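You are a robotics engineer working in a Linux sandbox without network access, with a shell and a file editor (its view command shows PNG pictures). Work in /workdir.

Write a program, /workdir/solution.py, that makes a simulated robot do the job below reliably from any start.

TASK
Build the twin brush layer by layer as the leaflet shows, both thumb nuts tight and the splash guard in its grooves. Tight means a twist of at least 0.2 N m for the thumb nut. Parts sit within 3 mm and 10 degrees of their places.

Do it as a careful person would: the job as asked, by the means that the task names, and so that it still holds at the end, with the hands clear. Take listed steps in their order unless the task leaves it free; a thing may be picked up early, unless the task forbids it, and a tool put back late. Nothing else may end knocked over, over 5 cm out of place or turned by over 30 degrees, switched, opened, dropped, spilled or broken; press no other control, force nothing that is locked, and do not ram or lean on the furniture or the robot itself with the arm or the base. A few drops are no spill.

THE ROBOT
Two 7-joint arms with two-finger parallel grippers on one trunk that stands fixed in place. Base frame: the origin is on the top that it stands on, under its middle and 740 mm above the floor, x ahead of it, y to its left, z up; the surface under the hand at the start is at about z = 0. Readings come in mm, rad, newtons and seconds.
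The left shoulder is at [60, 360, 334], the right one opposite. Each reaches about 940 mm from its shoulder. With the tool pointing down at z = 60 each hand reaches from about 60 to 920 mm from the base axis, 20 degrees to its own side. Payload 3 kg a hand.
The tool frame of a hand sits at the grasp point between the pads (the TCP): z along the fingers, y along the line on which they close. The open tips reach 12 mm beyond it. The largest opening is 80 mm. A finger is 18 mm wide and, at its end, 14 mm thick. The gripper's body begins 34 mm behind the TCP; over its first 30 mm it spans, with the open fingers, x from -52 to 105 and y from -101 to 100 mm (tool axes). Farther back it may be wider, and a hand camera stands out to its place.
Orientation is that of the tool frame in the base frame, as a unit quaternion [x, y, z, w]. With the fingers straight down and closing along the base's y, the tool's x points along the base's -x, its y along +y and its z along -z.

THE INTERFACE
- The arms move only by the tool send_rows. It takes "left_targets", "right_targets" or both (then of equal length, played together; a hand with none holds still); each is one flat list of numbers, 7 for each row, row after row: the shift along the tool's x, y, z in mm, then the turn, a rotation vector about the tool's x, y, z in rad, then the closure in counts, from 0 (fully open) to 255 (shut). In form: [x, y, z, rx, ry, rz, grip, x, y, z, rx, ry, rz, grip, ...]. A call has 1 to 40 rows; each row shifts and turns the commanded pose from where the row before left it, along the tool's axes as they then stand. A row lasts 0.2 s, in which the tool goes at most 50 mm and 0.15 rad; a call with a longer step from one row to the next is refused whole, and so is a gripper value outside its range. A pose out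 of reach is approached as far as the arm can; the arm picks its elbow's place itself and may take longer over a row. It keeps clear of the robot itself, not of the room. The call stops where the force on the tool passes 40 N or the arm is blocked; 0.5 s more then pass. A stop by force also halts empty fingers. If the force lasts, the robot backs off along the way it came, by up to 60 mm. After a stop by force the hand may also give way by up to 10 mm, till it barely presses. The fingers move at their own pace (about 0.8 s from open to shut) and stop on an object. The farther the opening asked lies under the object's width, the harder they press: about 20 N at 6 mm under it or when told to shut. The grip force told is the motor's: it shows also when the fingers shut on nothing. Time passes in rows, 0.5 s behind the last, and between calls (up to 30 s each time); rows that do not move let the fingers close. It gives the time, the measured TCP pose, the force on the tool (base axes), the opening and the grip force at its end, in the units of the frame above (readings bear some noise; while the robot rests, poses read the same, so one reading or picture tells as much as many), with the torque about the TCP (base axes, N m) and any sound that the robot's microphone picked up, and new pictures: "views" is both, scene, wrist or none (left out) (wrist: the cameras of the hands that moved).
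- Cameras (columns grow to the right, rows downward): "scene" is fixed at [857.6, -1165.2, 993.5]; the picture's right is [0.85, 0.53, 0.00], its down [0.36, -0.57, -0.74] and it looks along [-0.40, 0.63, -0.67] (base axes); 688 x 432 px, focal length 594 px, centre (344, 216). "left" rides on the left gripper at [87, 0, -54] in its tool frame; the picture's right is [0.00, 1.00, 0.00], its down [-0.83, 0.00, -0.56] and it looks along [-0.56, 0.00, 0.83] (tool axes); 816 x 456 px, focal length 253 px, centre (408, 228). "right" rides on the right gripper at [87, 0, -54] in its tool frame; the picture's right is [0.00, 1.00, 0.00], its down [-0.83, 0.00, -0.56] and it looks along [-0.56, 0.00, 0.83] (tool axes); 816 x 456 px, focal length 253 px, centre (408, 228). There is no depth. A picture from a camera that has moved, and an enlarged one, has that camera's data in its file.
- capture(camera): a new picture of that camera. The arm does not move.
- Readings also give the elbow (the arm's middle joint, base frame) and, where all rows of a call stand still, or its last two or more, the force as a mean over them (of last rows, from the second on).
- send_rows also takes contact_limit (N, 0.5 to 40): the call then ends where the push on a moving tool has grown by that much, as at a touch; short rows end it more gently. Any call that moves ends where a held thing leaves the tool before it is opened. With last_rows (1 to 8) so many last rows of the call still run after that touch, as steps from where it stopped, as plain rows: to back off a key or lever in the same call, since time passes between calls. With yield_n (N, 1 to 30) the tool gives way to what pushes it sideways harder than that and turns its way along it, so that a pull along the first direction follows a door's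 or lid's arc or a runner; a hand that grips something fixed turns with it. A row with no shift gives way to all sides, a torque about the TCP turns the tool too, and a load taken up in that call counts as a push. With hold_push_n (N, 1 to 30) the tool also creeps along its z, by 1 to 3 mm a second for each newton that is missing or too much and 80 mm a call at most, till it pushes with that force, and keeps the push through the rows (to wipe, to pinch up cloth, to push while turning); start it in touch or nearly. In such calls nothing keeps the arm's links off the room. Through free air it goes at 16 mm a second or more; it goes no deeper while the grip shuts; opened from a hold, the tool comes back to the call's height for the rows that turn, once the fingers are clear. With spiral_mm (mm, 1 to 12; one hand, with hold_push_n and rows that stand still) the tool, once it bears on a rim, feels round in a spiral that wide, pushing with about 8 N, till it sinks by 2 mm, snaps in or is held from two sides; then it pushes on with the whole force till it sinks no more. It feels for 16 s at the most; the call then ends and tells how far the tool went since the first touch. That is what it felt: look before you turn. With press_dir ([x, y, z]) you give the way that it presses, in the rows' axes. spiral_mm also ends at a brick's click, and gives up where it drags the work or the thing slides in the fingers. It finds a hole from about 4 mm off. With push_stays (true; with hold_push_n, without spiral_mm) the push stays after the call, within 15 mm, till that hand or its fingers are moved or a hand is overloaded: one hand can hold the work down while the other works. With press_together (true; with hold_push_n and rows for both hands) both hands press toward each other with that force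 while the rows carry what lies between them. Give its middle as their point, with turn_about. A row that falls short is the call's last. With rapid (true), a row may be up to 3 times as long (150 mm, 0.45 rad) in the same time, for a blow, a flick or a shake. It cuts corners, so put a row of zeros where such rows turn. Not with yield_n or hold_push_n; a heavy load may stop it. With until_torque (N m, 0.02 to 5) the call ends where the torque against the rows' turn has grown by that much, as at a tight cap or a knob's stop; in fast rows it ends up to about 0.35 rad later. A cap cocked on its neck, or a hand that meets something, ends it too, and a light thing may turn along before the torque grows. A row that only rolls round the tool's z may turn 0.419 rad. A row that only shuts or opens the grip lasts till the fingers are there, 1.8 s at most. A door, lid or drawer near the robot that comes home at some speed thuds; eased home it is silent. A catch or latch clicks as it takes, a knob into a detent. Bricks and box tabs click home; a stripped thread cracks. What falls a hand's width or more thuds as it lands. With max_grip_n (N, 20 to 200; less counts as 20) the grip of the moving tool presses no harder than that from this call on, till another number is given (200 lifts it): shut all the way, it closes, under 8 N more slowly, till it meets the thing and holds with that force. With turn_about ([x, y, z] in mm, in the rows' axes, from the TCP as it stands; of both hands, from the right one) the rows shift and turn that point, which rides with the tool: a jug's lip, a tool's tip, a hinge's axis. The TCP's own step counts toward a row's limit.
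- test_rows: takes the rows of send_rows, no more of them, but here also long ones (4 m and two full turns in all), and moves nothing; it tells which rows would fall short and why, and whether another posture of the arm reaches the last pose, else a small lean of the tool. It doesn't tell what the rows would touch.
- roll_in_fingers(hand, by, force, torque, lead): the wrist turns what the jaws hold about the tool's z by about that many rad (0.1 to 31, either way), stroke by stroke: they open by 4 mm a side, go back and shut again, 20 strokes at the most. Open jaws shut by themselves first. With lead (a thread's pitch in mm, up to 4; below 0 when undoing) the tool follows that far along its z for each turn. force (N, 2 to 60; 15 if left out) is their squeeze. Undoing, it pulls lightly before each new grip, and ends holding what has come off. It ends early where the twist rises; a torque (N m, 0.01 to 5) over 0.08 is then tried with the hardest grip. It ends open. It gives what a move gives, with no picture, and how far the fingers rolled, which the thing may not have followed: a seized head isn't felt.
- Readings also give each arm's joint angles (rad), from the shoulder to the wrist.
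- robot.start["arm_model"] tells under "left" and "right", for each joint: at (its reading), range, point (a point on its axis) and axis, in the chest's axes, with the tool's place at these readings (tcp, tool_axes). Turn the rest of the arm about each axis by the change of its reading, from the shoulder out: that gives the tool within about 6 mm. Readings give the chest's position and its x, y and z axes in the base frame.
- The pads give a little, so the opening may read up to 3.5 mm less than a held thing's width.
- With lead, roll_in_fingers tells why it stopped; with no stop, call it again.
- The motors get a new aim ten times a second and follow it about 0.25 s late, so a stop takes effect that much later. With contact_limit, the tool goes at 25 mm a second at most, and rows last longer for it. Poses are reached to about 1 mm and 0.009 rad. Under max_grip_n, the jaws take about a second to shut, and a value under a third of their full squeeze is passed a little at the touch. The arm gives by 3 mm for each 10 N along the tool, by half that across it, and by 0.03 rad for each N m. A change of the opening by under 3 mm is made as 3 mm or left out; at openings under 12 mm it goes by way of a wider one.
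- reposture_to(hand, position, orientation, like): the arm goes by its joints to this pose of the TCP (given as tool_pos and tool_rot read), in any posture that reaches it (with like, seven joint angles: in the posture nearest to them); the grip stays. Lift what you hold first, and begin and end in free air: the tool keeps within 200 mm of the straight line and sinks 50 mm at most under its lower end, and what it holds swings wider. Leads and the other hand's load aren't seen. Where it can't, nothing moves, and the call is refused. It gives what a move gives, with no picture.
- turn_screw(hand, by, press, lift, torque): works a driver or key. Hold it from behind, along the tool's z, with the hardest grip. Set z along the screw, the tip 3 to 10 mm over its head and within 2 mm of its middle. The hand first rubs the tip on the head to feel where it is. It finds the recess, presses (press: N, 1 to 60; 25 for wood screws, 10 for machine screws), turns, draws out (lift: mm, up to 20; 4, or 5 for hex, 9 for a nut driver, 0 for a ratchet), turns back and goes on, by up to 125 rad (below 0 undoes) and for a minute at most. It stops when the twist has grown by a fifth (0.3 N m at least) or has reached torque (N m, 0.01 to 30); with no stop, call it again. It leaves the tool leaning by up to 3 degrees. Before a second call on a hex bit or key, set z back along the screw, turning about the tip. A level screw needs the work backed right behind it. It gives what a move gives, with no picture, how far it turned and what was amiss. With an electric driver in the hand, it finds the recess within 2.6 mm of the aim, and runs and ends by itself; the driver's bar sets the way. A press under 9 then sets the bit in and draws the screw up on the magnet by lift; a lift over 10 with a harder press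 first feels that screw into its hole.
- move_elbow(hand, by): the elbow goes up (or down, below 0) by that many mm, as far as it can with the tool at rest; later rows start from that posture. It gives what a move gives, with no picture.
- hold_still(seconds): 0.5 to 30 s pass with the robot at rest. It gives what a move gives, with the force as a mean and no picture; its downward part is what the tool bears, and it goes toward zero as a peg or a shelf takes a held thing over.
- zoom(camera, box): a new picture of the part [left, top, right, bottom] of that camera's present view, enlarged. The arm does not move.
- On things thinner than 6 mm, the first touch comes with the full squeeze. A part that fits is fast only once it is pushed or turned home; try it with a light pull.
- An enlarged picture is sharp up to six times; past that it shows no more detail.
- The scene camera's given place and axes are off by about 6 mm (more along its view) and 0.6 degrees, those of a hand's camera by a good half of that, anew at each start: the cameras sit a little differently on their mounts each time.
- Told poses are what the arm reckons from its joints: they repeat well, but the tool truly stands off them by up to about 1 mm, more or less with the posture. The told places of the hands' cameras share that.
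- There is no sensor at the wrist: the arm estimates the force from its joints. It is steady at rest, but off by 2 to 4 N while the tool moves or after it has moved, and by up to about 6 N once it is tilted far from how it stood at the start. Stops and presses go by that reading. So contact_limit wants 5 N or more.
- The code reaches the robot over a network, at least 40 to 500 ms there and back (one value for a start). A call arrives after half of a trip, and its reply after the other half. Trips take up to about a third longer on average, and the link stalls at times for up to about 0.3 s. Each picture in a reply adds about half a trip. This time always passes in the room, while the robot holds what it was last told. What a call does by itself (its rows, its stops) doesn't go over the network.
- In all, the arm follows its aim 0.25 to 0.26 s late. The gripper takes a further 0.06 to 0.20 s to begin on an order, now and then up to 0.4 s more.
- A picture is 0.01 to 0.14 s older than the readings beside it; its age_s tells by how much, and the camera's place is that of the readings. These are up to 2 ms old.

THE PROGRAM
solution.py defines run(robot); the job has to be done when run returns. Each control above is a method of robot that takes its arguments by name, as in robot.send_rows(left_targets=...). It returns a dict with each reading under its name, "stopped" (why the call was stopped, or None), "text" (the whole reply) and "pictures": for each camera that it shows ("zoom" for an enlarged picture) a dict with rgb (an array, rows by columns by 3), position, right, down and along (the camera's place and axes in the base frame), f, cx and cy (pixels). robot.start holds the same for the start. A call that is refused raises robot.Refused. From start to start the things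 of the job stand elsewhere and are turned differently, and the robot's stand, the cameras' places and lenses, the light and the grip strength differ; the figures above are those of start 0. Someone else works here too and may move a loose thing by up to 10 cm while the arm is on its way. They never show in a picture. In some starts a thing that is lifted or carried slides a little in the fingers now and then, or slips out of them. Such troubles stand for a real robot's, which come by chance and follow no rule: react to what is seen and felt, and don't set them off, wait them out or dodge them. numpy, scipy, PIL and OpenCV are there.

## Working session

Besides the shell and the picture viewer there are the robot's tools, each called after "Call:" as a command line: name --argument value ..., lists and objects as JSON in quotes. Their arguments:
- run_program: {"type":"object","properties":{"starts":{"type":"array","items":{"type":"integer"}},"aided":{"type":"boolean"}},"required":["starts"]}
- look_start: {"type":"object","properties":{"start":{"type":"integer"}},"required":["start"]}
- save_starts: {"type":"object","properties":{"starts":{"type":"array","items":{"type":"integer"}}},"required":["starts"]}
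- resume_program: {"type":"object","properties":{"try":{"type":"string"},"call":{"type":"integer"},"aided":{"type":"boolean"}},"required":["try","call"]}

Start 0 reads:
time: 0.0
left_tool_pos: [552.8, -90.5, 339.0]
left_tool_rot: [-0.001, 1.0, -0.001, 0.0]
left_ft_force: [0.0, 0.0, 0.0]
left_torque: [0.0, 0.0, 0.0]
left_opening: 80.1
left_finger_force: 0.1
left_joint angles: [0.675, 0.368, 0.079, 1.552, -0.03, 1.222, 0.759]
left_elbow: [205.0, 236.0, 598.9]
right_tool_pos: [356.2, -422.7, 363.0]
right_tool_rot: [0.002, 1.0, 0.002, 0.0]
right_ft_force: [0.0, 0.0, 0.0]
right_torque: [0.0, 0.0, 0.0]
right_opening: 80.1
right_finger_force: 0.0
right_joint angles: [-0.169, -0.824, -0.035, 2.707, -0.023, 1.26, -0.182]
right_elbow: [-114.0, -333.0, 609.0]
chest position: [0.0, 0.1, 333.9]
chest axes: [[1.0, -0.0002, 0.0], [0.0002, 1.0, 0.0], [0.0, 0.0, 1.0]]
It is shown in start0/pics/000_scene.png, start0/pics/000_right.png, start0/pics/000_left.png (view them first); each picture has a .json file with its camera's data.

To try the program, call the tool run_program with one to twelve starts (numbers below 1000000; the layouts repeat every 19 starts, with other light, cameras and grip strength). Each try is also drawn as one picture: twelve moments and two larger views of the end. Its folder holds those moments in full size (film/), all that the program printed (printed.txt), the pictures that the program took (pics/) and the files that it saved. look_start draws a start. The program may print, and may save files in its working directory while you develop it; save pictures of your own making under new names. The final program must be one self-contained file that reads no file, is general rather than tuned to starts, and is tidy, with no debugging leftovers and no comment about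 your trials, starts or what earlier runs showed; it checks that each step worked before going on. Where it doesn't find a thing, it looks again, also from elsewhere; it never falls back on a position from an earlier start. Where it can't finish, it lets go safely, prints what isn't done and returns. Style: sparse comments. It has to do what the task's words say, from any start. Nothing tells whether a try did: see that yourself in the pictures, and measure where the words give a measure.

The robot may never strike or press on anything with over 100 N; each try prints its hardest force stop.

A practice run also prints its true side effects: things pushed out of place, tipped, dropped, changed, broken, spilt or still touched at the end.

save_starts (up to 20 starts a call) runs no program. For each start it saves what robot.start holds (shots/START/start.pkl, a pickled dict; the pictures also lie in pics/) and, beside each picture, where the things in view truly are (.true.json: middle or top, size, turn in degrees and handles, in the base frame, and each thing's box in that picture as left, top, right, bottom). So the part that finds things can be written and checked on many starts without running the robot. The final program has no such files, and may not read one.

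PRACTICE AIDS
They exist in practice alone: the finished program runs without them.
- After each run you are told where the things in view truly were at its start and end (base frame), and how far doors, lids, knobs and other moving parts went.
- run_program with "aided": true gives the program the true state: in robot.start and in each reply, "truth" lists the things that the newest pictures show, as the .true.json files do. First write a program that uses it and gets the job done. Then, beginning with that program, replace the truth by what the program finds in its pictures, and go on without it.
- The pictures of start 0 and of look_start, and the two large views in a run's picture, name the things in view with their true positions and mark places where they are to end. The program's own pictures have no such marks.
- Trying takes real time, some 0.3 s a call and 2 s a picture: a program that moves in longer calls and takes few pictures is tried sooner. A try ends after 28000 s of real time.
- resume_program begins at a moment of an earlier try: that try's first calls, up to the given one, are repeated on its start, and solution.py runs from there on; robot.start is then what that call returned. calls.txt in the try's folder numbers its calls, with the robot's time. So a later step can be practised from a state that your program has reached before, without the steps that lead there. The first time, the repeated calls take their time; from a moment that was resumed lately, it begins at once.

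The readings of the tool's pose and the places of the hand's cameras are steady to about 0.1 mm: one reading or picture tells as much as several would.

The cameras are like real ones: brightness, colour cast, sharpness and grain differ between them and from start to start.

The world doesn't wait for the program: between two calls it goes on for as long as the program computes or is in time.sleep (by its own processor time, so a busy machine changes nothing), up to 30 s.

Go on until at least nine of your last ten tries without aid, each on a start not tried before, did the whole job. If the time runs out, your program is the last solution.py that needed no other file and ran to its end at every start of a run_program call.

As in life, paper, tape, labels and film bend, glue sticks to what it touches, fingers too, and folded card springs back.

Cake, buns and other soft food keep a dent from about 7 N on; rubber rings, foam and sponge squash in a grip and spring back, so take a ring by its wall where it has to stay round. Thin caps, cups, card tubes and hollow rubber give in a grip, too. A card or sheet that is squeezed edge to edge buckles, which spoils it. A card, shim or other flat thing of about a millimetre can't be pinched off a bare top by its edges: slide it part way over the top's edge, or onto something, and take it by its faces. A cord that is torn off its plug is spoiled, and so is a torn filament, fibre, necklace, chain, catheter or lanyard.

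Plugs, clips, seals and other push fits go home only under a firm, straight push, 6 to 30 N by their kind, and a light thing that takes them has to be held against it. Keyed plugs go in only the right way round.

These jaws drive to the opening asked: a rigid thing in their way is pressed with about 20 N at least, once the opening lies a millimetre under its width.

```bash
cd /workdir; ls -laR . | head -100; nproc; free -g; python3 -V
```

```text
.:
total 16
drwxr-xr-x  4 agent agent 4096 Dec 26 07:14 .
drwxr-xr-x 22 root  root  4096 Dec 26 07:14 ..
drwxr-xr-x  2 agent agent 4096 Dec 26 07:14 pics
drwxr-xr-x  3 agent agent 4096 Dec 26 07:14 start0

./pics:
total 8
drwxr-xr-x 2 agent agent 4096 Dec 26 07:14 .
drwxr-xr-x 4 agent agent 4096 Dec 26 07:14 ..

./start0:
total 12
drwxr-xr-x 3 agent agent 4096 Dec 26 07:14 .
drwxr-xr-x 4 agent agent 4096 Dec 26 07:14 ..
drwxr-xr-x 2 agent agent 4096 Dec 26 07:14 pics

./start0/pics:
total 1512
drwxr-xr-x 2 agent agent   4096 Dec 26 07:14 .
drwxr-xr-x 3 agent agent   4096 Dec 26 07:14 ..
-rw-r--r-- 1 agent agent    191 Jan  1  1970 000_left.json
-rw-r--r-- 1 agent agent 525405 Jan  1  1970 000_left.png
-rw-r--r-- 1 agent agent    193 Jan  1  1970 000_right.json
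-rw-r--r-- 1 agent agent 547144 Jan  1  1970 000_right.png
-rw-r--r-- 1 agent agent    196 Jan  1  1970 000_scene.json
-rw-r--r-- 1 agent agent 448665 Jan  1  1970 000_scene.png
2
               total        used        free      shared  buff/cache   available
Mem:               3           0           3           0           0           3
Swap:              0           0           0
Python 3.13.15
```

View /workdir/start0/pics/000_scene.png

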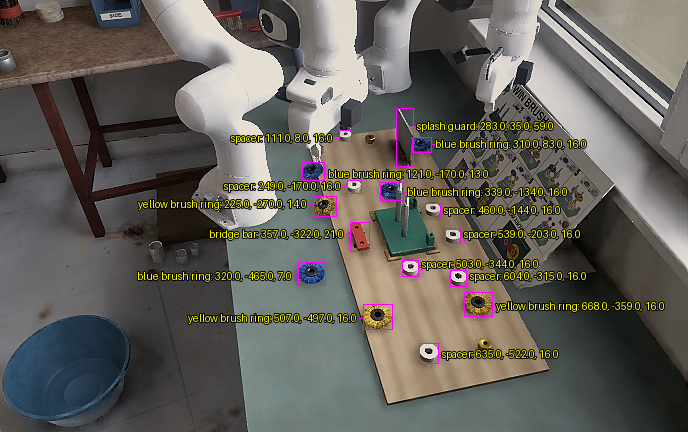

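View /workdir/start0/pics/000_right.png

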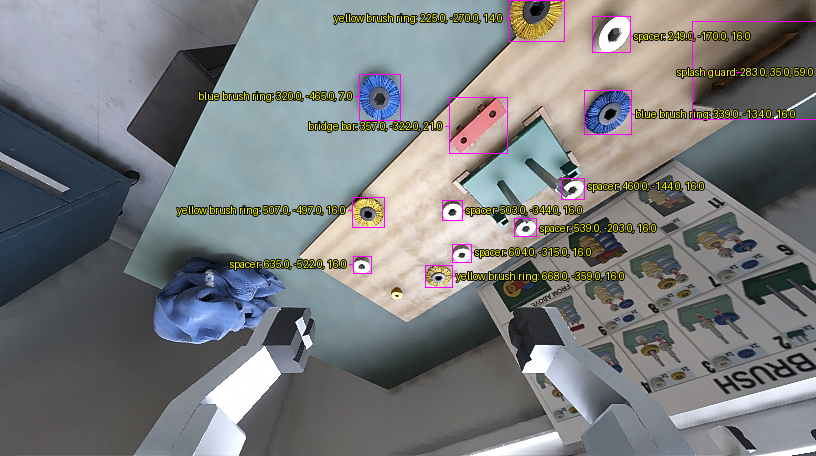

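View /workdir/start0/pics/000_left.png

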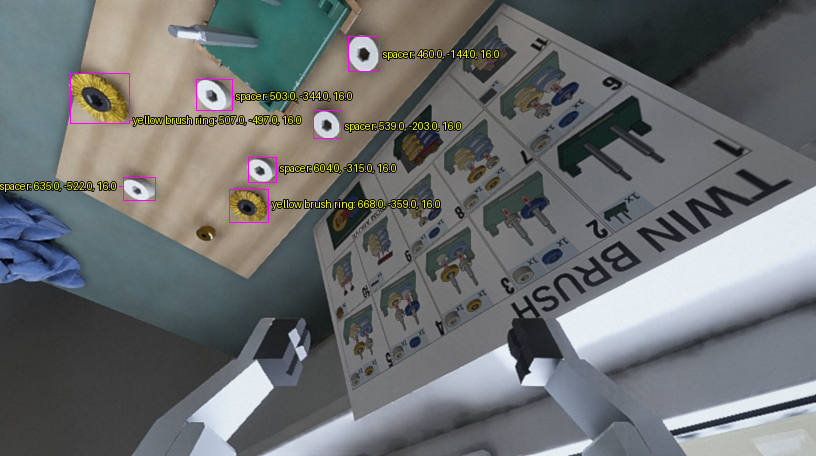

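Call:
save_starts --starts '[0,1,2,3,4,5,6,7,8,9,10,11,12,13,14,15,16,17,18]'

```text
shots/0: start.pkl, pics/000_scene.true.json, pics/000_right.true.json, pics/000_left.true.json
shots/1: start.pkl, pics/000_scene.true.json, pics/000_right.true.json, pics/000_left.true.json
shots/2: start.pkl, pics/000_scene.true.json, pics/000_right.true.json, pics/000_left.true.json
shots/3: start.pkl, pics/000_scene.true.json, pics/000_right.true.json, pics/000_left.true.json
shots/4: start.pkl, pics/000_scene.true.json, pics/000_right.true.json, pics/000_left.true.json
shots/5: start.pkl, pics/000_scene.true.json, pics/000_right.true.json, pics/000_left.true.json
shots/6: start.pkl, pics/000_scene.true.json, pics/000_right.true.json, pics/000_left.true.json
shots/7: start.pkl, pics/000_scene.true.json, pics/000_right.true.json, pics/000_left.true.json
shots/8: start.pkl, pics/000_scene.true.json, pics/000_right.true.json, pics/000_left.true.json
shots/9: start.pkl, pics/000_scene.true.json, pics/000_right.true.json, pics/000_left.true.json
shots/10: start.pkl, pics/000_scene.true.json, pics/000_right.true.json, pics/000_left.true.json
shots/11: start.pkl, pics/000_scene.true.json, pics/000_right.true.json, pics/000_left.true.json
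shots/12: start.pkl, pics/000_scene.true.json, pics/000_right.true.json, pics/000_left.true.json
shots/13: start.pkl, pics/000_scene.true.json, pics/000_right.true.json, pics/000_left.true.json
shots/14: start.pkl, pics/000_scene.true.json, pics/000_right.true.json, pics/000_left.true.json
shots/15: start.pkl, pics/000_scene.true.json, pics/000_right.true.json, pics/000_left.true.json
shots/16: start.pkl, pics/000_scene.true.json, pics/000_right.true.json, pics/000_left.true.json
shots/17: start.pkl, pics/000_scene.true.json, pics/000_right.true.json, pics/000_left.true.json
shots/18: start.pkl, pics/000_scene.true.json, pics/000_right.true.json, pics/000_left.true.json
```

```bash
cd /workdir; cat start0/pics/*.json; pip list 2>/dev/null
```

```text
{"position": [465.6, -90.7, 393.2], "right": [-0.0014, 1.0, 0.0004], "down": [0.8261, 0.001, 0.5635], "along": [0.5635, 0.0011, -0.8261], "f": 253.3, "cx": 408.0, "cy": 228.0, "age_s": 0.033}{"position": [268.5, -423.1, 416.8], "right": [0.0036, 1.0, 0.0044], "down": [0.8266, -0.0053, 0.5629], "along": [0.5629, 0.0015, -0.8266], "f": 253.3, "cx": 408.0, "cy": 228.0, "age_s": 0.017}{"position": [857.6, -1165.2, 993.5], "right": [0.8459, 0.5334, 0.0], "down": [0.3571, -0.5663, -0.7428], "along": [-0.3962, 0.6283, -0.6695], "f": 593.5, "cx": 344.0, "cy": 216.0, "age_s": 0.082}
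```

```bash
cd /workdir; ls -R shots/0; cat shots/0/pics/000_scene.true.json; echo; cat shots/0/pics/000_left.true.json; python3 -c "
import pickle
d=pickle.load(open('shots/0/start.pkl','rb'))
for k,v in d.items():
    if k=='pictures':
        for c,p in v.items(): print(c,{a:(b if a!='rgb' else b.shape) for a,b in p.items()})
    else: print(k,':',v)
import numpy, scipy, cv2, PIL
print(numpy.__version__, scipy.__version__, cv2.__version__, PIL.__version__)
"; python3 -c "import torch" ; python3 -c "import sklearn"; python3 -c "import matplotlib"; which gcc g++ cc
```

```text
shots/0:
pics
start.pkl

shots/0/pics:
000_left.json
000_left.png
000_left.true.json
000_right.json
000_right.png
000_right.true.json
000_scene.json
000_scene.png
000_scene.true.json
{"time_s": 0.0, "things": [{"name": "blue brush ring", "centre": [320.0, -465.0, 7.0], "size": [57.0, 58.0, 14.0], "yaw": 60.0, "tilt": 0, "foot_top_z": [0.0, 14.0], "box": [298, 262, 325, 285]}, {"name": "spacer", "centre": [503.0, -344.0, 16.0], "size": [34.0, 35.0, 14.0], "yaw": 14.0, "tilt": 0, "foot_top_z": [9.0, 23.0], "box": [402, 260, 418, 276]}, {"name": "yellow brush ring", "centre": [225.0, -270.0, 14.0], "size": [57.0, 58.0, 14.0], "yaw": -58.0, "tilt": 19, "foot_top_z": [-4.0, 32.0], "box": [313, 196, 336, 216]}, {"name": "spacer", "centre": [604.0, -315.0, 16.0], "size": [34.0, 35.0, 14.0], "yaw": -39.0, "tilt": 0, "foot_top_z": [9.0, 23.0], "box": [450, 270, 466, 286]}, {"name": "blue brush ring", "centre": [339.0, -134.0, 16.0], "size": [57.0, 58.0, 14.0], "yaw": -23.0, "tilt": 0, "foot_top_z": [9.0, 23.0], "box": [380, 182, 403, 200]}, {"name": "spacer", "centre": [460.0, -144.0, 16.0], "size": [34.0, 35.0, 14.0], "yaw": 73.0, "tilt": 0, "foot_top_z": [9.0, 23.0], "box": [425, 203, 440, 217]}, {"name":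 "yellow brush ring", "centre": [668.0, -359.0, 16.0], "size": [57.0, 58.0, 14.0], "yaw": 3.0, "tilt": 0, "foot_top_z": [9.0, 23.0], "box": [464, 292, 492, 316]}, {"name": "spacer", "centre": [111.0, 8.0, 16.0], "size": [34.0, 35.0, 14.0], "yaw": 125.0, "tilt": 0, "foot_top_z": [9.0, 23.0], "box": [339, 130, 351, 141]}, {"name": "blue brush ring", "centre": [121.0, -170.0, 13.0], "size": [57.0, 58.0, 14.0], "yaw": -108.0, "tilt": 17, "foot_top_z": [-5.0, 32.0], "box": [302, 162, 324, 180]}, {"name": "spacer", "centre": [539.0, -203.0, 16.0], "size": [34.0, 35.0, 14.0], "yaw": -42.0, "tilt": 0, "foot_top_z": [9.0, 23.0], "box": [445, 229, 460, 243]}, {"name": "yellow brush ring", "centre": [507.0, -497.0, 16.0], "size": [57.0, 58.0, 14.0], "yaw": 81.0, "tilt": 0, "foot_top_z": [9.0, 23.0], "box": [363, 304, 392, 329]}, {"name": "spacer", "centre": [249.0, -170.0, 16.0], "size": [34.0, 35.0, 14.0], "yaw": 66.0, "tilt": 0, "foot_top_z": [9.0, 23.0], "box": [347, 180, 361, 193]}, {"name": "blue brush ring", "centre": [310.0, 83.0, 16.0], "size": [57.0, 58.0, 14.0], "yaw": 111.0, "tilt": 0, "foot_top_z": [9.0, 23.0], "box": [412, 137, 431, 152]}, {"name": "spacer", "centre": [635.0, -522.0, 16.0], "size": [34.0, 35.0, 14.0], "yaw": -167.0, "tilt": 0, "foot_top_z": [9.0, 23.0], "box": [419, 343, 438, 363]}, {"name": "bridge bar", "centre": [357.0, -322.0, 21.0], "size": [84.0, 26.0, 9.0], "yaw": -45.0, "tilt": 0, "foot_top_z": [16.0, 25.0], "box": [350, 222, 369, 251]}, {"name": "splash guard", "centre": [283.0, 35.0, 59.0], "size": [131.0, 4.0, 100.0], "yaw": -45.0, "tilt": 0, "foot_top_z": [9.0, 109.0], "box": [396, 108, 413, 166]}]}
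{"time_s": 0.0, "things": [{"name": "blue brush ring", "centre": [320.0, -465.0, 7.0], "size": [57.0, 58.0, 14.0], "yaw": 60.0, "tilt": 0, "foot_top_z": [0.0, 14.0]}, {"name": "spacer", "centre": [503.0, -344.0, 16.0], "size": [34.0, 35.0, 14.0], "yaw": 14.0, "tilt": 0, "foot_top_z": [9.0, 23.0], "box": [196, 79, 232, 110]}, {"name": "yellow brush ring", "centre": [225.0, -270.0, 14.0], "size": [57.0, 58.0, 14.0], "yaw": -58.0, "tilt": 19, "foot_top_z": [-4.0, 32.0]}, {"name": "spacer", "centre": [604.0, -315.0, 16.0], "size": [34.0, 35.0, 14.0], "yaw": -39.0, "tilt": 0, "foot_top_z": [9.0, 23.0], "box": [248, 157, 276, 182]}, {"name": "blue brush ring", "centre": [339.0, -134.0, 16.0], "size": [57.0, 58.0, 14.0], "yaw": -23.0, "tilt": 0, "foot_top_z": [9.0, 23.0]}, {"name": "spacer", "centre": [460.0, -144.0, 16.0], "size": [34.0, 35.0, 14.0], "yaw": 73.0, "tilt": 0, "foot_top_z": [9.0, 23.0], "box": [348, 36, 379, 71]}, {"name": "yellow brush ring", "centre": [668.0, -359.0, 16.0], "size": [57.0, 58.0, 14.0], "yaw": 3.0, "tilt": 0, "foot_top_z": [9.0, 23.0], "box": [229, 189, 268, 222]}, {"name": "spacer", "centre": [111.0, 8.0, 16.0], "size": [34.0, 35.0, 14.0], "yaw": 125.0, "tilt": 0, "foot_top_z": [9.0, 23.0]}, {"name": "blue brush ring", "centre": [121.0, -170.0, 13.0], "size": [57.0, 58.0, 14.0], "yaw": -108.0, "tilt": 17, "foot_top_z": [-5.0, 32.0]}, {"name": "spacer", "centre": [539.0, -203.0, 16.0], "size": [34.0, 35.0, 14.0], "yaw": -42.0, "tilt": 0, "foot_top_z": [9.0, 23.0], "box": [313, 110, 341, 138]}, {"name": "yellow brush ring", "centre": [507.0, -497.0, 16.0], "size": [57.0, 58.0, 14.0], "yaw": 81.0, "tilt": 0, "foot_top_z": [9.0, 23.0], "box": [70, 73, 129, 123]}, {"name": "spacer", "centre": [249.0, -170.0, 16.0], "size": [34.0, 35.0, 14.0], "yaw":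 66.0, "tilt": 0, "foot_top_z": [9.0, 23.0]}, {"name": "blue brush ring", "centre": [310.0, 83.0, 16.0], "size": [57.0, 58.0, 14.0], "yaw": 111.0, "tilt": 0, "foot_top_z": [9.0, 23.0]}, {"name": "spacer", "centre": [635.0, -522.0, 16.0], "size": [34.0, 35.0, 14.0], "yaw": -167.0, "tilt": 0, "foot_top_z": [9.0, 23.0], "box": [123, 177, 155, 200]}, {"name": "bridge bar", "centre": [357.0, -322.0, 21.0], "size": [84.0, 26.0, 9.0], "yaw": -45.0, "tilt": 0, "foot_top_z": [16.0, 25.0]}, {"name": "splash guard", "centre": [283.0, 35.0, 59.0], "size": [131.0, 4.0, 100.0], "yaw": -45.0, "tilt": 0, "foot_top_z": [9.0, 109.0]}]}stopped : None
text : time: 0.0
left_tool_pos: [552.8, -90.5, 339.0]
left_tool_rot: [-0.001, 1.0, -0.001, 0.0]
left_ft_force: [0.0, 0.0, 0.0]
left_torque: [0.0, 0.0, 0.0]
left_opening: 80.1
left_finger_force: 0.1
left_joint angles: [0.675, 0.368, 0.079, 1.552, -0.03, 1.222, 0.759]
left_elbow: [205.0, 236.0, 598.9]
right_tool_pos: [356.2, -422.7, 363.0]
right_tool_rot: [0.002, 1.0, 0.002, 0.0]
right_ft_force: [0.0, 0.0, 0.0]
right_torque: [0.0, 0.0, 0.0]
right_opening: 80.1
right_finger_force: 0.0
right_joint angles: [-0.169, -0.824, -0.035, 2.707, -0.023, 1.26, -0.182]
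right_elbow: [-114.0, -333.0, 609.0]
chest position: [0.0, 0.1, 333.9]
chest axes: [[1.0, -0.0002, 0.0], [0.0002, 1.0, 0.0], [0.0, 0.0, 1.0]]
time : 0.0
left_tool_pos : [552.8, -90.5, 339.0]
left_tool_rot : [-0.001, 1.0, -0.001, 0.0]
left_ft_force : [0.0, 0.0, 0.0]
left_torque : [0.0, 0.0, 0.0]
left_opening : 80.1
left_finger_force : 0.1
left_joint angles : [0.675, 0.368, 0.079, 1.552, -0.03, 1.222, 0.759]
left_elbow : [205.0, 236.0, 598.9]
right_tool_pos : [356.2, -422.7, 363.0]
right_tool_rot : [0.002, 1.0, 0.002, 0.0]
right_ft_force : [0.0, 0.0, 0.0]
right_torque : [0.0, 0.0, 0.0]
right_opening : 80.1
right_finger_force : 0.0
right_joint angles : [-0.169, -0.824, -0.035, 2.707, -0.023, 1.26, -0.182]
right_elbow : [-114.0, -333.0, 609.0]
chest position : [0.0, 0.1, 333.9]
chest axes : [[1.0, -0.0002, 0.0], [0.0002, 1.0, 0.0], [0.0, 0.0, 1.0]]
scene {'position': array([  857.6, -1165.2,   993.5]), 'right': array([0.8459, 0.5334, 0.    ]), 'down': array([ 0.3571, -0.5663, -0.7428]), 'along': array([-0.3962,  0.6283, -0.6695]), 'f': 593.5, 'cx': 344.0, 'cy': 216.0, 'age_s': 0.082, 'rgb': (432, 688, 3)}
right {'position': array([ 268.5, -423.1,  416.8]), 'right': array([0.0036, 1.    , 0.0044]), 'down': array([ 0.8266, -0.0053,  0.5629]), 'along': array([ 0.5629,  0.0015, -0.8266]), 'f': 253.3, 'cx': 408.0, 'cy': 228.0, 'age_s': 0.017, 'rgb': (456, 816, 3)}
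left {'position': array([465.6, -90.7, 393.2]), 'right': array([-1.4e-03,  1.0e+00,  4.0e-04]), 'down': array([0.8261, 0.001 , 0.5635]), 'along': array([ 0.5635,  0.0011, -0.8261]), 'f': 253.3, 'cx': 408.0, 'cy': 228.0, 'age_s': 0.033, 'rgb': (456, 816, 3)}
arm_model : {'left': {'at': [0.67457, 0.36792, 0.07837, 1.55177, -0.02932, 1.22225, 0.75974], 'range': [[-2.86234, 2.86234], [-1.72788, 1.72788], [-2.86234, 2.86234], [0.10472, 3.03687], [-2.86234, 2.86234], [-0.57596, 3.12414], [-3.64774, 2.07694]], 'point': [[60.0, 360.0, 0.0], [60.0, 360.0, 0.0], [148.7, 289.0, 294.9], [204.6, 236.0, 265.3], [488.9, -29.7, 212.0], [488.9, -29.7, 212.0], [552.9, -90.3, 105.1]], 'axis': [[0.0, 0.0, -1.0], [0.6246, 0.7809, 0.0], [-0.2808, 0.2246, -0.9331], [0.6798, 0.7329, -0.0282], [-0.6828, 0.6464, 0.3406], [0.6873, 0.7263, -0.0005], [-0.0003, 0.001, 1.0]], 'slides': [False, False, False, False, False, False, False], 'tcp': [552.9, -90.4, 5.1], 'tool_axes': [[-1.0, -0.0019, -0.0003], [-0.0019, 1.0, -0.001], [0.0003, -0.001, -1.0]]}, 'right': {'at': [-0.1686, -0.82449, -0.03438, 2.70631, -0.02339, 1.26083, -0.18186], 'range': [[-2.86234, 2.86234], [-1.72788, 1.72788], [-2.86234, 2.86234], [0.10472, 3.03687], [-2.86234, 2.86234], [-0.57596, 3.12414], [-3.64774, 2.07694]], 'point': [[60.0, -360.0, 0.0], [60.0, -360.0, 0.0], [-168.7, -321.1, 214.6], [-114.0, -333.2, 275.1], [269.8, -406.8, 236.0], [269.8, -406.8, 236.0], [356.2, -422.7, 128.9]], 'axis': [[0.0, 0.0, 1.0], [0.1679, 0.9858, 0.0], [-0.7238, 0.1233, 0.6789], [0.1908, 0.9813, 0.0252], [0.9359, -0.1741, -0.3062], [0.1838, 0.983, 0.0029], [-0.0006, 0.0031, -1.0]], 'slides': [False, False, False, False, False, False, False], 'tcp': [356.2, -422.4, 28.9], 'tool_axes': [[-1.0, 0.003, 0.0006], [0.003, 1.0, 0.0031], [-0.0006, 0.0031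, -1.0]]}}
2.3.5 1.16.1 4.12.0 12.3.0Traceback (most recent call last):
  File "<string>", line 1, in <module>
    import torch
ModuleNotFoundError: No module named 'torch'
Traceback (most recent call last):
  File "<string>", line 1, in <module>
    import sklearn
ModuleNotFoundError: No module named 'sklearn'
Traceback (most recent call last):
  File "<string>", line 1, in <module>
    import matplotlib
ModuleNotFoundError: No module named 'matplotlib'
which: no gcc in (/usr/local/sbin:/usr/local/bin:/usr/sbin:/usr/bin:/sbin:/bin)
which: no g++ in (/usr/local/sbin:/usr/local/bin:/usr/sbin:/usr/bin:/sbin:/bin)
which: no cc in (/usr/local/sbin:/usr/local/bin:/usr/sbin:/usr/bin:/sbin:/bin)
```

```bash
cd /workdir; mkdir -p v; cat > mont.py <<'E'
import sys
from PIL import Image, ImageDraw
def mont(paths, out, cols=2, scale=1.0, labels=None):
    ims=[Image.open(p).convert('RGB') if isinstance(p,str) else (p if isinstance(p,Image.Image) else Image.fromarray(p)) for p in paths]
    ims=[i.resize((int(i.width*scale),int(i.height*scale)),Image.LANCZOS) for i in ims]
    w=max(i.width for i in ims);h=max(i.height for i in ims)
    rows=(len(ims)+cols-1)//cols
    M=Image.new('RGB',(w*cols,h*rows))
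    for k,i in enumerate(ims):
        M.paste(i,((k%cols)*w,(k//cols)*h))
        t=labels[k] if labels else (paths[k] if isinstance(paths[k],str) else str(k))
        ImageDraw.Draw(M).text(((k%cols)*w+3,(k//cols)*h+3),str(t)[-40:],fill=(255,255,0))
    M.save(out)
if __name__=='__main__':
    mont(sys.argv[4:],sys.argv[1],int(sys.argv[2]),float(sys.argv[3]))
E
python3 mont.py v/a.png 3 1 shots/{1,2,3,4,5,6,7,8,9}/pics/000_scene.png
python3 mont.py v/b.png 3 1 shots/{10,11,12,13,14,15,16,17,18}/pics/000_scene.png
```

```text
(no output)
```

View /workdir/v/a.png

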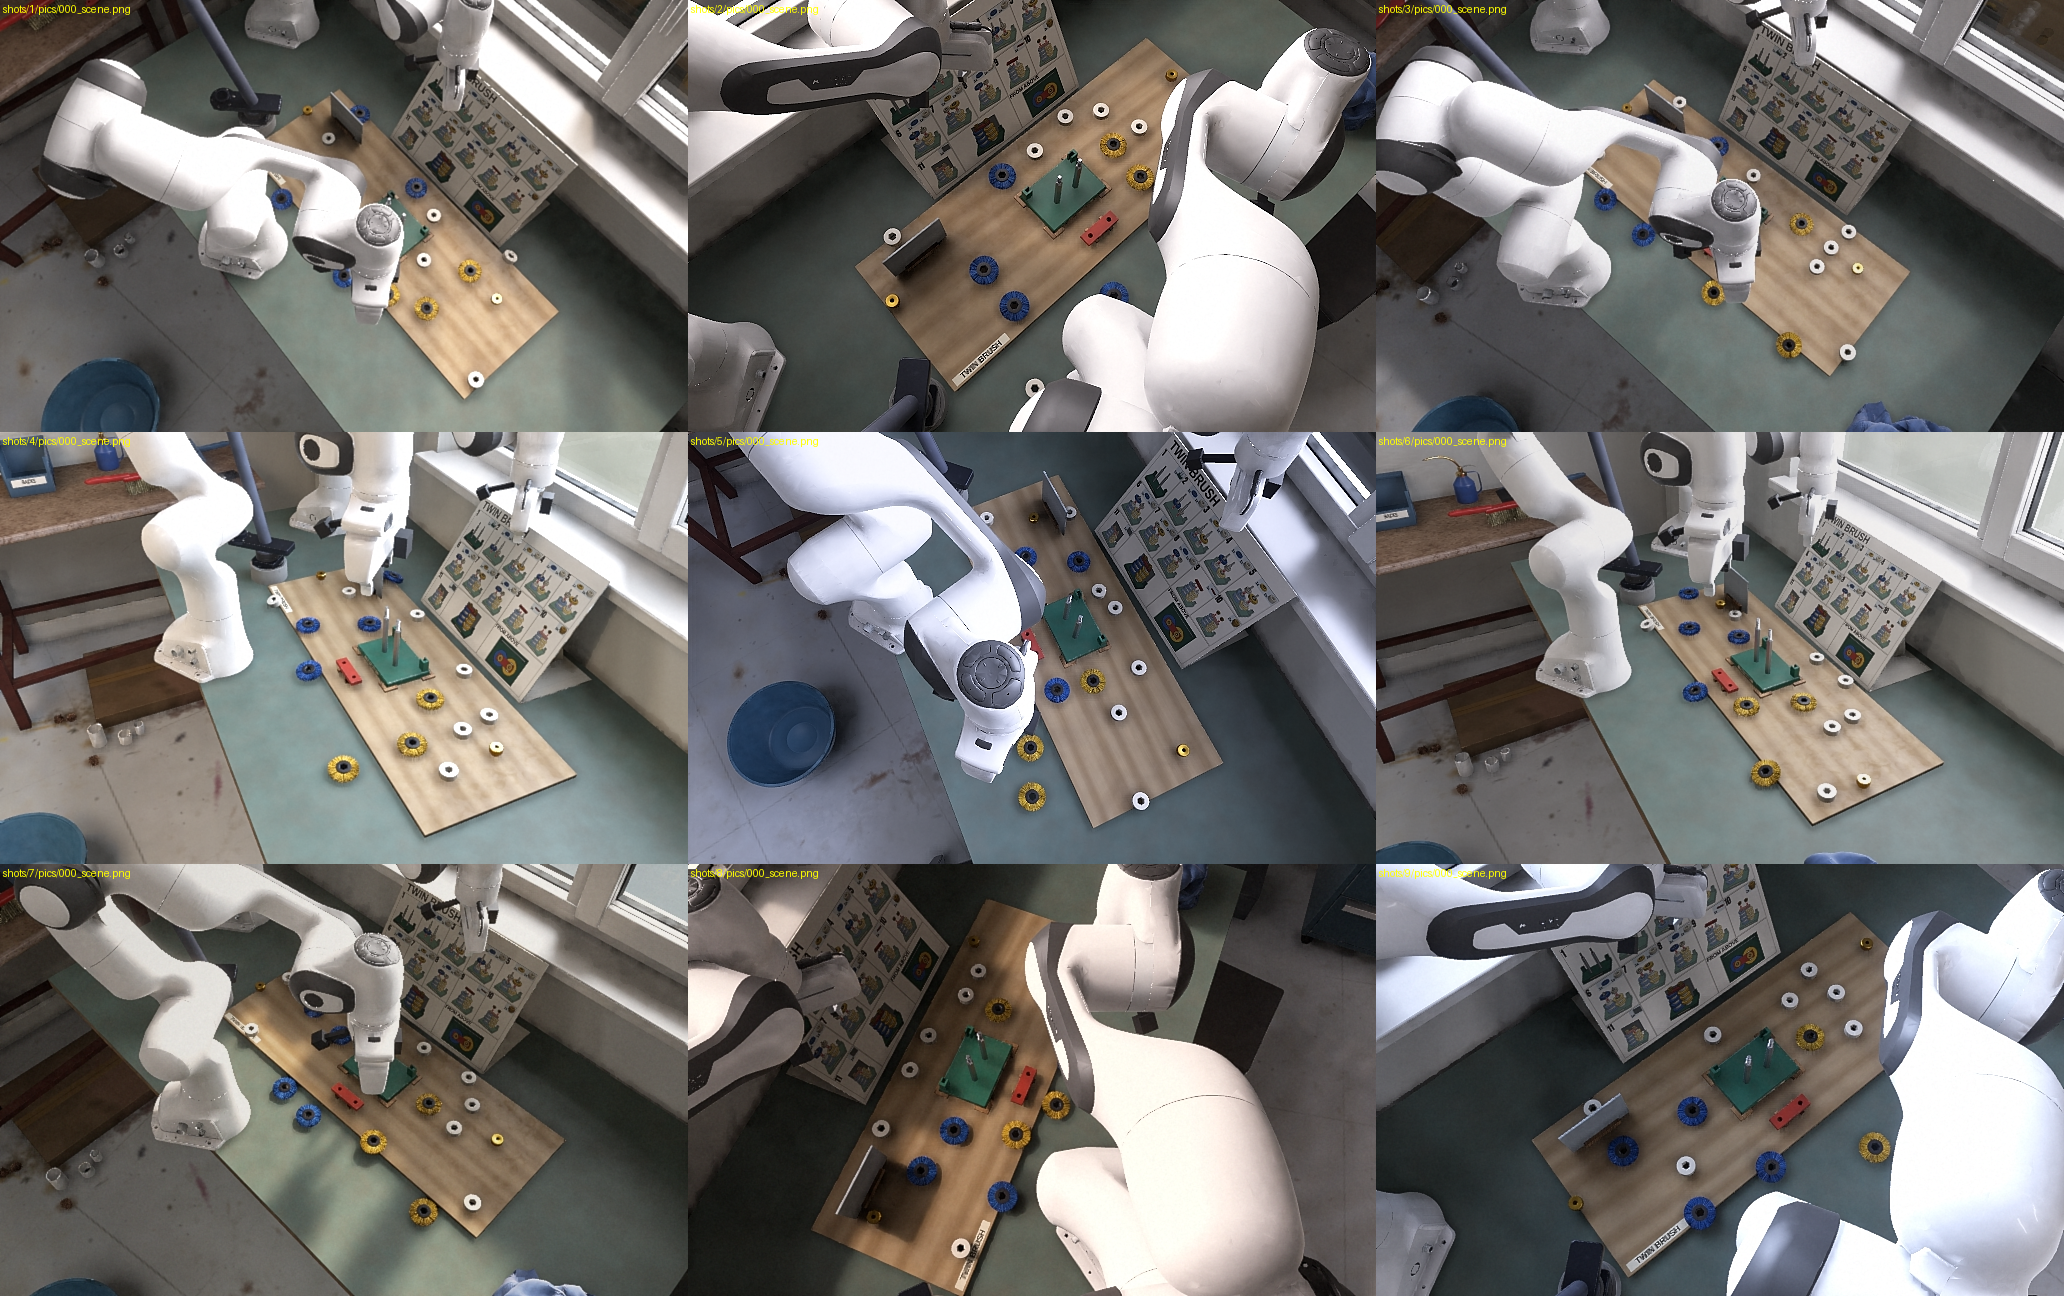

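View /workdir/v/b.png

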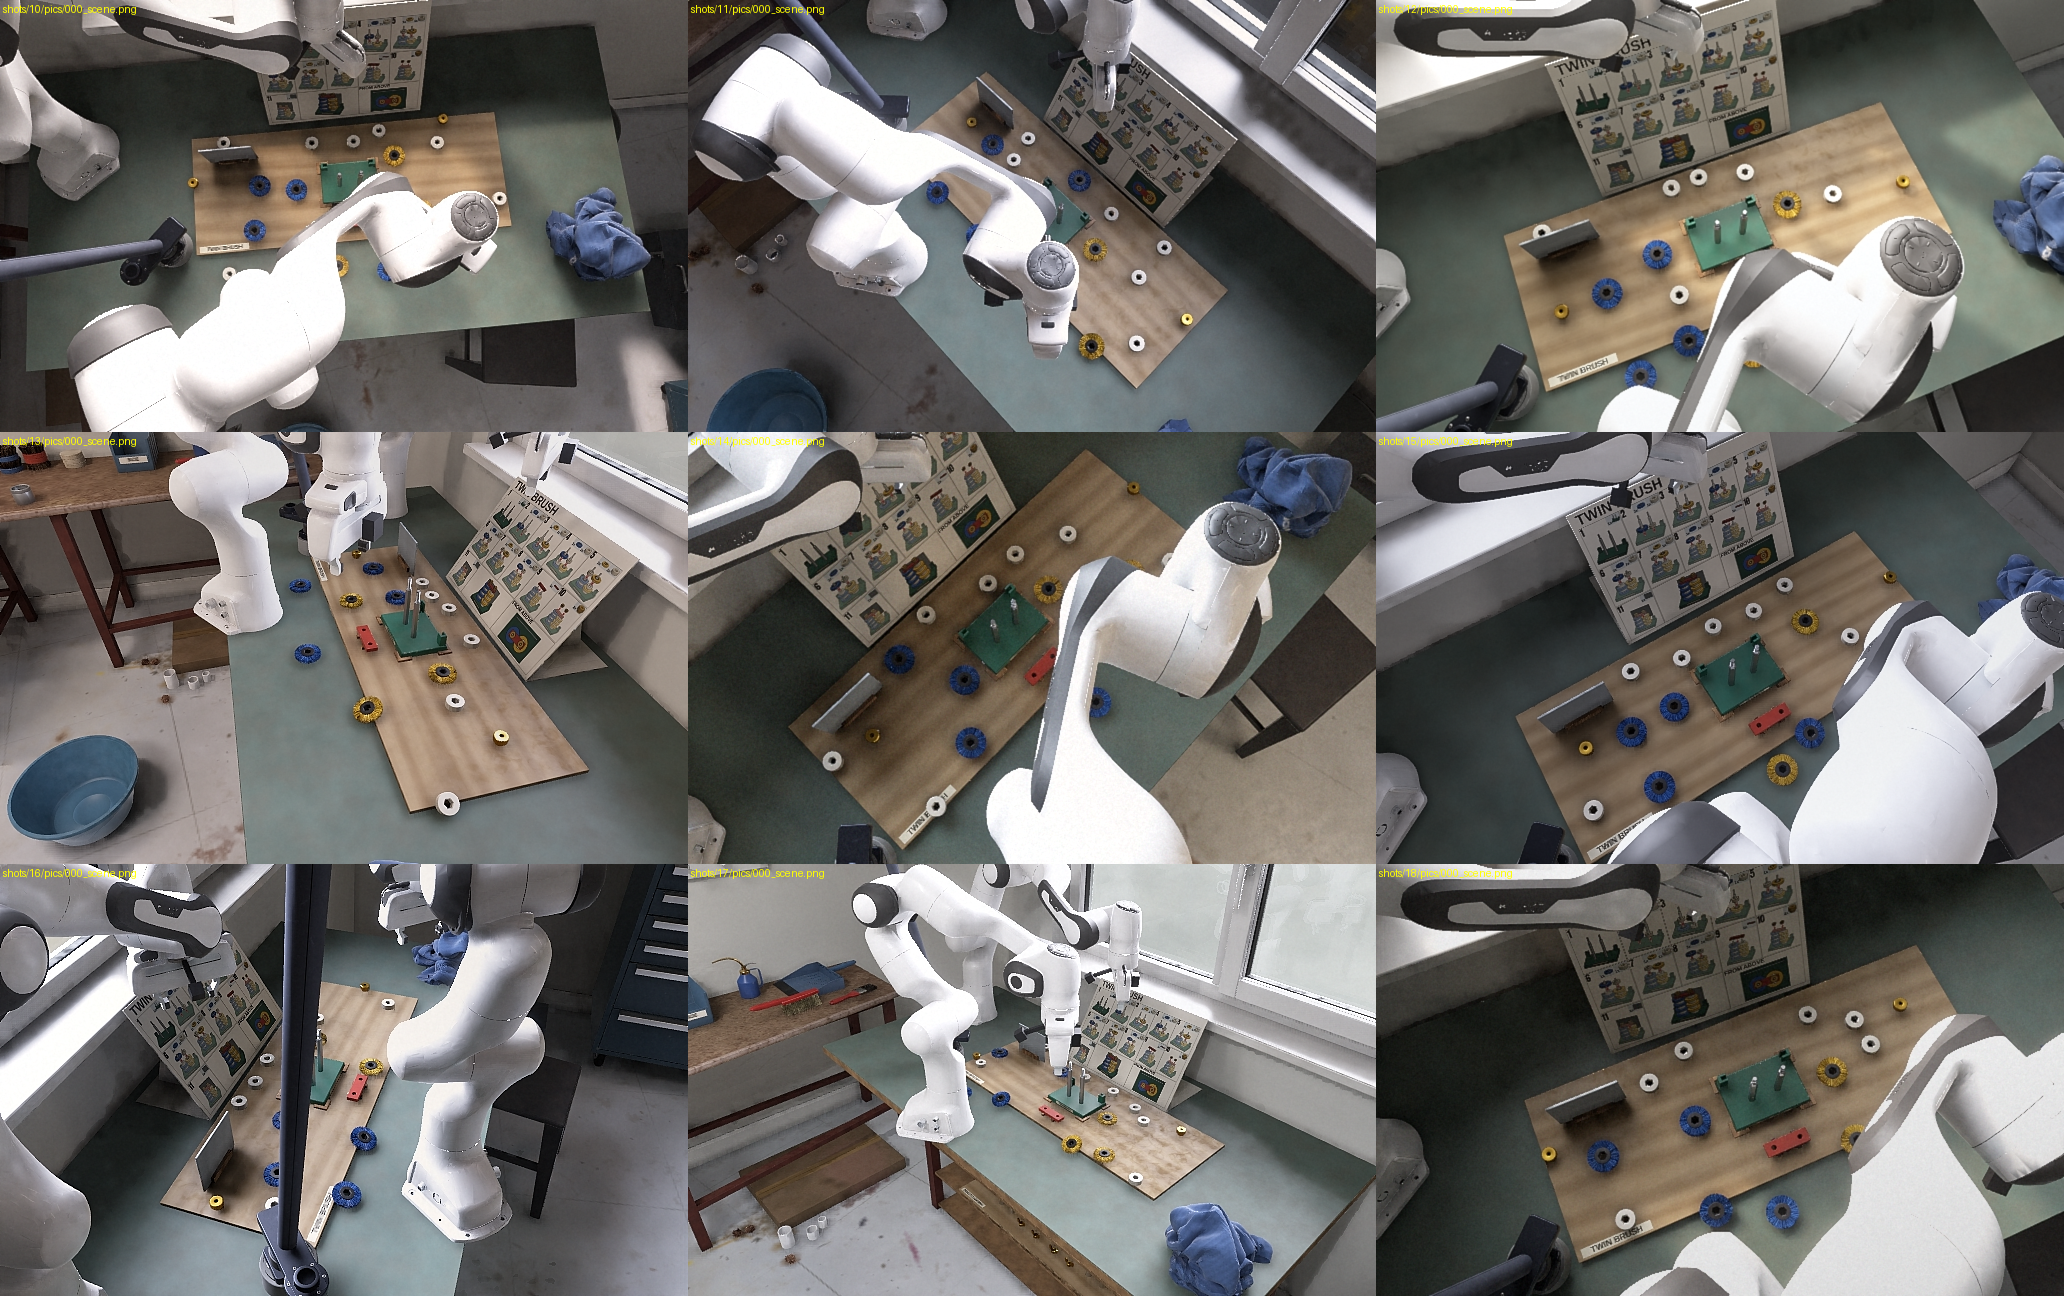

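```bash
cd /workdir; python3 - <<'E'
import json,pickle
for s in range(19):
    d=pickle.load(open(f'shots/{s}/start.pkl','rb'))
    t=json.load(open(f'shots/{s}/pics/000_scene.true.json'))['things']
    print(s,'L',d['left_tool_pos'],'R',d['right_tool_pos'],d['right_tool_rot'],'chest',d['chest position'],'cam',d['pictures']['scene']['position'],d['pictures']['scene']['f'],d['pictures']['left']['f'],d['pictures']['right']['f'])
    print('   ',' '.join(f"{x['name'][:3]}({x['centre'][0]:.0f},{x['centre'][1]:.0f},{x['centre'][2]:.0f}"+(f",t{x['tilt']}" if x['tilt'] else '')+(f",y{x['yaw']:.0f}" if x['name'][:3] in('bri','spl') else '')+')' for x in t))
E
```

```text
0 L [552.8, -90.5, 339.0] R [356.2, -422.7, 363.0] [0.002, 1.0, 0.002, 0.0] chest [0.0, 0.1, 333.9] cam [  857.6 -1165.2   993.5] 593.5 253.3 253.3
    blu(320,-465,7) spa(503,-344,16) yel(225,-270,14,t19) spa(604,-315,16) blu(339,-134,16) spa(460,-144,16) yel(668,-359,16) spa(111,8,16) blu(121,-170,13,t17) spa(539,-203,16) yel(507,-497,16) spa(249,-170,16) blu(310,83,16) spa(635,-522,16) bri(357,-322,21,y-45) spl(283,35,59,y-45)
1 L [484.2, -30.3, 283.2] R [340.4, -511.6, 281.4] [0.0, 1.0, 0.0, 0.001] chest [-0.1, 0.0, 334.1] cam [ 318.  -847.3 1371. ] 572.2 253.3 253.3
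    blu(283,-425,10,t10) spa(691,-337,14,t27) yel(393,-464,16) spa(265,-177,16) blu(449,-168,16) spa(477,-368,16) yel(592,-384,16) spa(203,-43,16) blu(100,-232,11,t11) spa(497,-244,16) yel(489,-489,16) blu(281,46,16) spa(607,-645,16) bri(322,-357,21,y-45) spl(247,0,59,y-45) thu(135,40,18)
2 L [515.2, -12.7, 299.8] R [360.4, -495.1, 316.2] [0.0, 1.0, 0.0, 0.0] chest [-0.0, 0.1, 334.1] cam [  -5.8 -199.3 1053.3] 535.9 253.3 253.3
    blu(190,-160,16) spa(596,-405,16) yel(477,-407,16) spa(525,-181,16) blu(463,-115,16) spa(612,-243,16) yel(550,-349,16) spa(315,95,16) blu(221,-353,7) spa(633,-322,16) yel(425,-468,15,t20) spa(40,-208,7) blu(257,-95,16) spa(660,-604,16) bri(357,-322,21,y-45) spl(283,35,59,y-45)
3 L [585.0, -1.4, 356.5] R [413.8, -444.1, 268.3] [0.0, 1.0, 0.0, 0.0] chest [0.2, -0.0, 333.8] cam [ 375.1 -801.3 1367.5] 593.5 253.3 253.3
    blu(120,-184,10,t11) spa(711,-320,16) yel(374,-444,10,t10) spa(495,-151,16) blu(411,-60,16) spa(622,-402,16) yel(600,-290,16) spa(319,78,16) blu(212,-285,10,t9) spa(663,-357,16) yel(536,-579,15,t20) spa(102,-55,16) blu(226,21,16) spa(664,-606,16) bri(357,-322,21,y-45) spl(283,35,59,y-45)
4 L [636.7, 5.0, 263.2] R [443.8, -424.9, 346.2] [0.0, 1.0, 0.0, 0.0] chest [0.1, 0.1, 333.9] cam [  703.4 -1235.6   864.8] 593.5 253.3 253.3
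    blu(203,-193,16) spa(626,-404,16) yel(441,-570,7) spa(438,-59,16) blu(339,-134,16) spa(590,-226,16) yel(544,-340,16) spa(244,-23,16) blu(270,-341,10,t10) spa(667,-346,16) yel(544,-474,16) spa(78,-126,13,t22) blu(327,95,15,t21) spa(624,-514,16) bri(357,-322,21,y-45) spl(283,35,59,y-45)
5 L [639.1, -18.8, 310.9] R [394.6, -543.5, 290.0] [0.0, 1.0, 0.0, 0.0] chest [-0.1, 0.1, 334.0] cam [ 474.8 -639.5 1002.9] 439.4 253.3 253.3
    blu(450,-405,16) spa(596,-405,16) yel(438,-546,7) spa(462,-134,16) blu(390,-74,16) spa(513,-164,16) yel(520,-356,16) spa(322,53,16) blu(248,-257,16) spa(609,-289,16) yel(477,-640,7) spa(126,-40,16) blu(260,-109,16) spa(694,-568,16) bri(357,-322,21,y-45) spl(283,35,59,y-45)
6 L [484.2, -33.3, 280.9] R [375.5, -440.2, 357.7] [0.0, 1.0, 0.0, 0.0] chest [-0.1, -0.0, 334.1] cam [  656.  -1353.6   871.6] 593.5 253.3 253.3
    blu(301,-369,10,t10) spa(617,-405,16) yel(427,-390,16) spa(546,-170,16) blu(339,-134,16) spa(624,-240,16) yel(544,-340,16) spa(303,-40,16) blu(205,-134,16) spa(653,-355,16) yel(512,-564,13,t16) spa(92,-148,12,t17) blu(144,36,16) spa(632,-583,16) bri(357,-322,21,y-45) spl(283,35,59,y-45)
7 L [620.3, -65.9, 281.8] R [402.4, -415.5, 277.4] [0.0, 1.0, 0.0, 0.0] chest [-0.1, 0.0, 334.1] cam [  361.8 -1081.   1162.3] 593.5 253.3 253.3
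    blu(267,-367,7) spa(596,-405,16) yel(415,-439,16) spa(544,-178,16) blu(339,-134,16) spa(644,-267,16) yel(544,-339,16) spa(195,64,16) blu(208,-290,7) spa(643,-344,16) yel(516,-600,7) spa(112,-118,16) blu(270,-44,16) spa(617,-584,16) bri(357,-322,21,y-45) spl(283,35,59,y-45)
8 L [484.3, -18.0, 324.8] R [350.6, -469.1, 311.8] [0.0, 1.0, 0.0, 0.0] chest [-0.1, 0.1, 333.9] cam [  27.3 -197.3 1010.7] 500.6 253.3 253.3
    blu(368,-436,10,t10) spa(652,-334,16) yel(294,-368,10,t9) spa(544,-176,16) blu(324,-154,16) spa(605,-286,16) yel(544,-339,16) spa(385,-20,16) blu(164,-195,16) spa(483,-114,16) yel(267,-267,16) spa(105,-88,16) blu(272,-67,16) spa(596,-566,16) bri(357,-322,21,y-45) spl(283,35,59,y-45)
9 L [557.9, -44.5, 308.3] R [423.4, -527.4, 318.9] [0.001, 1.0, 0.0, 0.0] chest [-0.1, 0.0, 334.1] cam [  24.1 -226.1 1041.1] 554.6 253.3 253.3
    blu(248,-294,14,t18) spa(628,-402,16) yel(307,-488,7) spa(503,-156,16) blu(339,-134,16) spa(599,-306,16) yel(521,-353,16) spa(323,57,16) blu(149,-172,16) spa(676,-342,16) yel(395,-602,7) spa(231,-137,16) blu(247,-14,16) spa(549,-440,16) bri(357,-322,21,y-45) spl(283,35,59,y-45)
10 L [555.8, -68.2, 302.7] R [406.5, -481.3, 270.7] [0.0, 1.0, 0.0, 0.001] chest [0.1, -0.1, 334.1] cam [ 219.7 -394.2 1121.5] 420.5 253.3 253.3
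    blu(318,-474,7) spa(670,-360,16) yel(241,-364,7) spa(451,-99,16) blu(327,-150,16) spa(527,-183,16) yel(567,-293,16) spa(298,85,16) blu(173,-136,16) spa(595,-217,16) yel(497,-443,16) spa(45,-160,7) blu(272,-67,16) spa(653,-583,16) bri(357,-322,21,y-45) spl(283,35,59,y-45)
11 L [515.6, -62.2, 320.9] R [410.5, -531.9, 288.4] [0.0, 1.0, 0.0, 0.001] chest [-0.1, 0.2, 334.0] cam [ 382.  -758.7 1367.5] 593.5 253.3 253.3
    blu(250,-304,13,t16) spa(633,-403,16) yel(431,-463,16) spa(332,-103,16) blu(498,-156,16) spa(574,-245,16) yel(533,-335,16) spa(368,-43,16) blu(146,-192,14,t18) spa(698,-329,16) yel(521,-563,15,t21) blu(277,-59,16) spa(621,-557,16) bri(357,-322,21,y-45) spl(283,35,59,y-45) thu(221,1,18)
12 L [597.0, -22.2, 308.3] R [304.9, -462.4, 355.7] [0.0, 1.0, -0.001, 0.0] chest [0.0, 0.0, 334.1] cam [ 132.9 -354.4 1070.6] 553.6 253.3 253.3
    blu(214,-260,14,t18) spa(596,-405,16) yel(408,-488,7) spa(475,-101,16) blu(339,-134,16) spa(568,-224,16) yel(539,-329,16) spa(285,93,16) blu(119,-207,7) spa(519,-142,16) yel(246,-379,7) spa(284,-209,16) blu(231,-80,16) spa(503,-649,7) bri(357,-322,21,y-45) spl(283,35,59,y-45)
13 L [586.7, -52.0, 329.6] R [368.0, -412.1, 273.0] [0.0, 1.0, 0.0, 0.0] chest [-0.1, 0.1, 334.0] cam [  731.3 -1023.9   660.3] 468.2 253.3 253.3
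    blu(90,-202,7) spa(596,-405,16) yel(248,-206,16) spa(414,-88,16) blu(339,-134,16) spa(559,-209,16) yel(544,-339,16) spa(368,-42,16) blu(264,-420,7) spa(471,-119,16) yel(461,-504,15,t20) blu(220,-39,16) spa(664,-615,14,t28) bri(357,-322,21,y-45) spl(283,35,59,y-45) thu(142,4,18)
14 L [556.0, -62.8, 347.9] R [328.5, -486.6, 355.6] [0.001, 1.0, 0.0, 0.001] chest [-0.1, 0.1, 334.2] cam [  97.5 -290.8 1102.6] 573.8 253.3 253.3
    blu(287,-422,7) spa(593,-271,16) yel(451,-436,16) spa(467,-92,16) blu(334,-170,16) spa(530,-215,16) yel(516,-337,16) spa(185,73,16) blu(214,-182,16) spa(636,-380,16) yel(548,-504,16) spa(100,-121,16) blu(378,-43,16) spa(571,-588,16) bri(357,-322,21,y-45) spl(283,35,59,y-45)
15 L [600.8, -40.3, 345.2] R [367.6, -562.3, 258.9] [0.001, 1.0, 0.0, 0.0] chest [-0.3, 0.0, 334.0] cam [  58.7 -290.  1013.9] 528.1 253.3 253.3
    blu(349,-403,13,t16) spa(441,-123,16) yel(269,-364,7) spa(526,-168,16) blu(339,-134,16) spa(581,-243,16) yel(583,-354,16) spa(390,-30,16) blu(185,-148,16) spa(658,-296,16) yel(393,-552,7) spa(117,-43,16) blu(272,-67,16) spa(570,-451,16) bri(357,-322,21,y-45) spl(283,35,59,y-45)
16 L [484.8, -7.7, 289.7] R [433.0, -513.7, 330.7] [0.001, 1.0, 0.0, 0.0] chest [0.1, -0.2, 334.0] cam [-534.3  170.2  954.1] 593.5 253.3 253.3
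    blu(216,-262,14,t18) spa(549,-174,16) yel(412,-388,16) spa(437,-62,16) blu(339,-134,16) spa(648,-355,16) yel(571,-314,16) blu(104,-164,11,t11) spa(484,-119,16) yel(440,-496,12,t15) spa(136,-27,16) blu(206,-62,16) spa(623,-558,16) bri(357,-322,21,y-45) spl(283,35,59,y-45) thu(191,69,18)
17 L [552.3, -92.4, 290.7] R [370.9, -485.5, 302.7] [0.0, 1.0, 0.0, 0.0] chest [-0.0, 0.2, 334.0] cam [  358.8 -1745.7  1052.3] 593.5 253.3 253.3
    blu(201,-246,14,t19) spa(626,-342,16) yel(417,-457,15,t21) spa(463,-114,16) blu(389,-79,16) spa(549,-192,16) yel(522,-334,16) spa(329,80,16) blu(76,-206,7) spa(608,-279,16) yel(503,-499,16) spa(115,-42,16) blu(171,34,16) spa(578,-593,16) bri(357,-322,21,y-45) spl(283,35,59,y-45)
18 L [560.0, -21.5, 324.0] R [417.5, -560.5, 313.1] [0.0, 1.0, -0.001, 0.001] chest [-0.1, -0.2, 334.1] cam [ 111.5 -295.7 1083.4] 593.5 253.3 253.3
    blu(197,-247,13,t17) spa(596,-405,16) yel(409,-439,16) spa(451,-78,16) blu(333,-151,16) spa(609,-273,16) yel(518,-355,16) spa(368,-43,16) blu(239,-357,7) spa(633,-361,16) yel(505,-498,16) spa(123,-106,16) blu(210,-21,16) spa(628,-615,16) bri(357,-322,21,y-45) spl(283,35,59,y-45)
```

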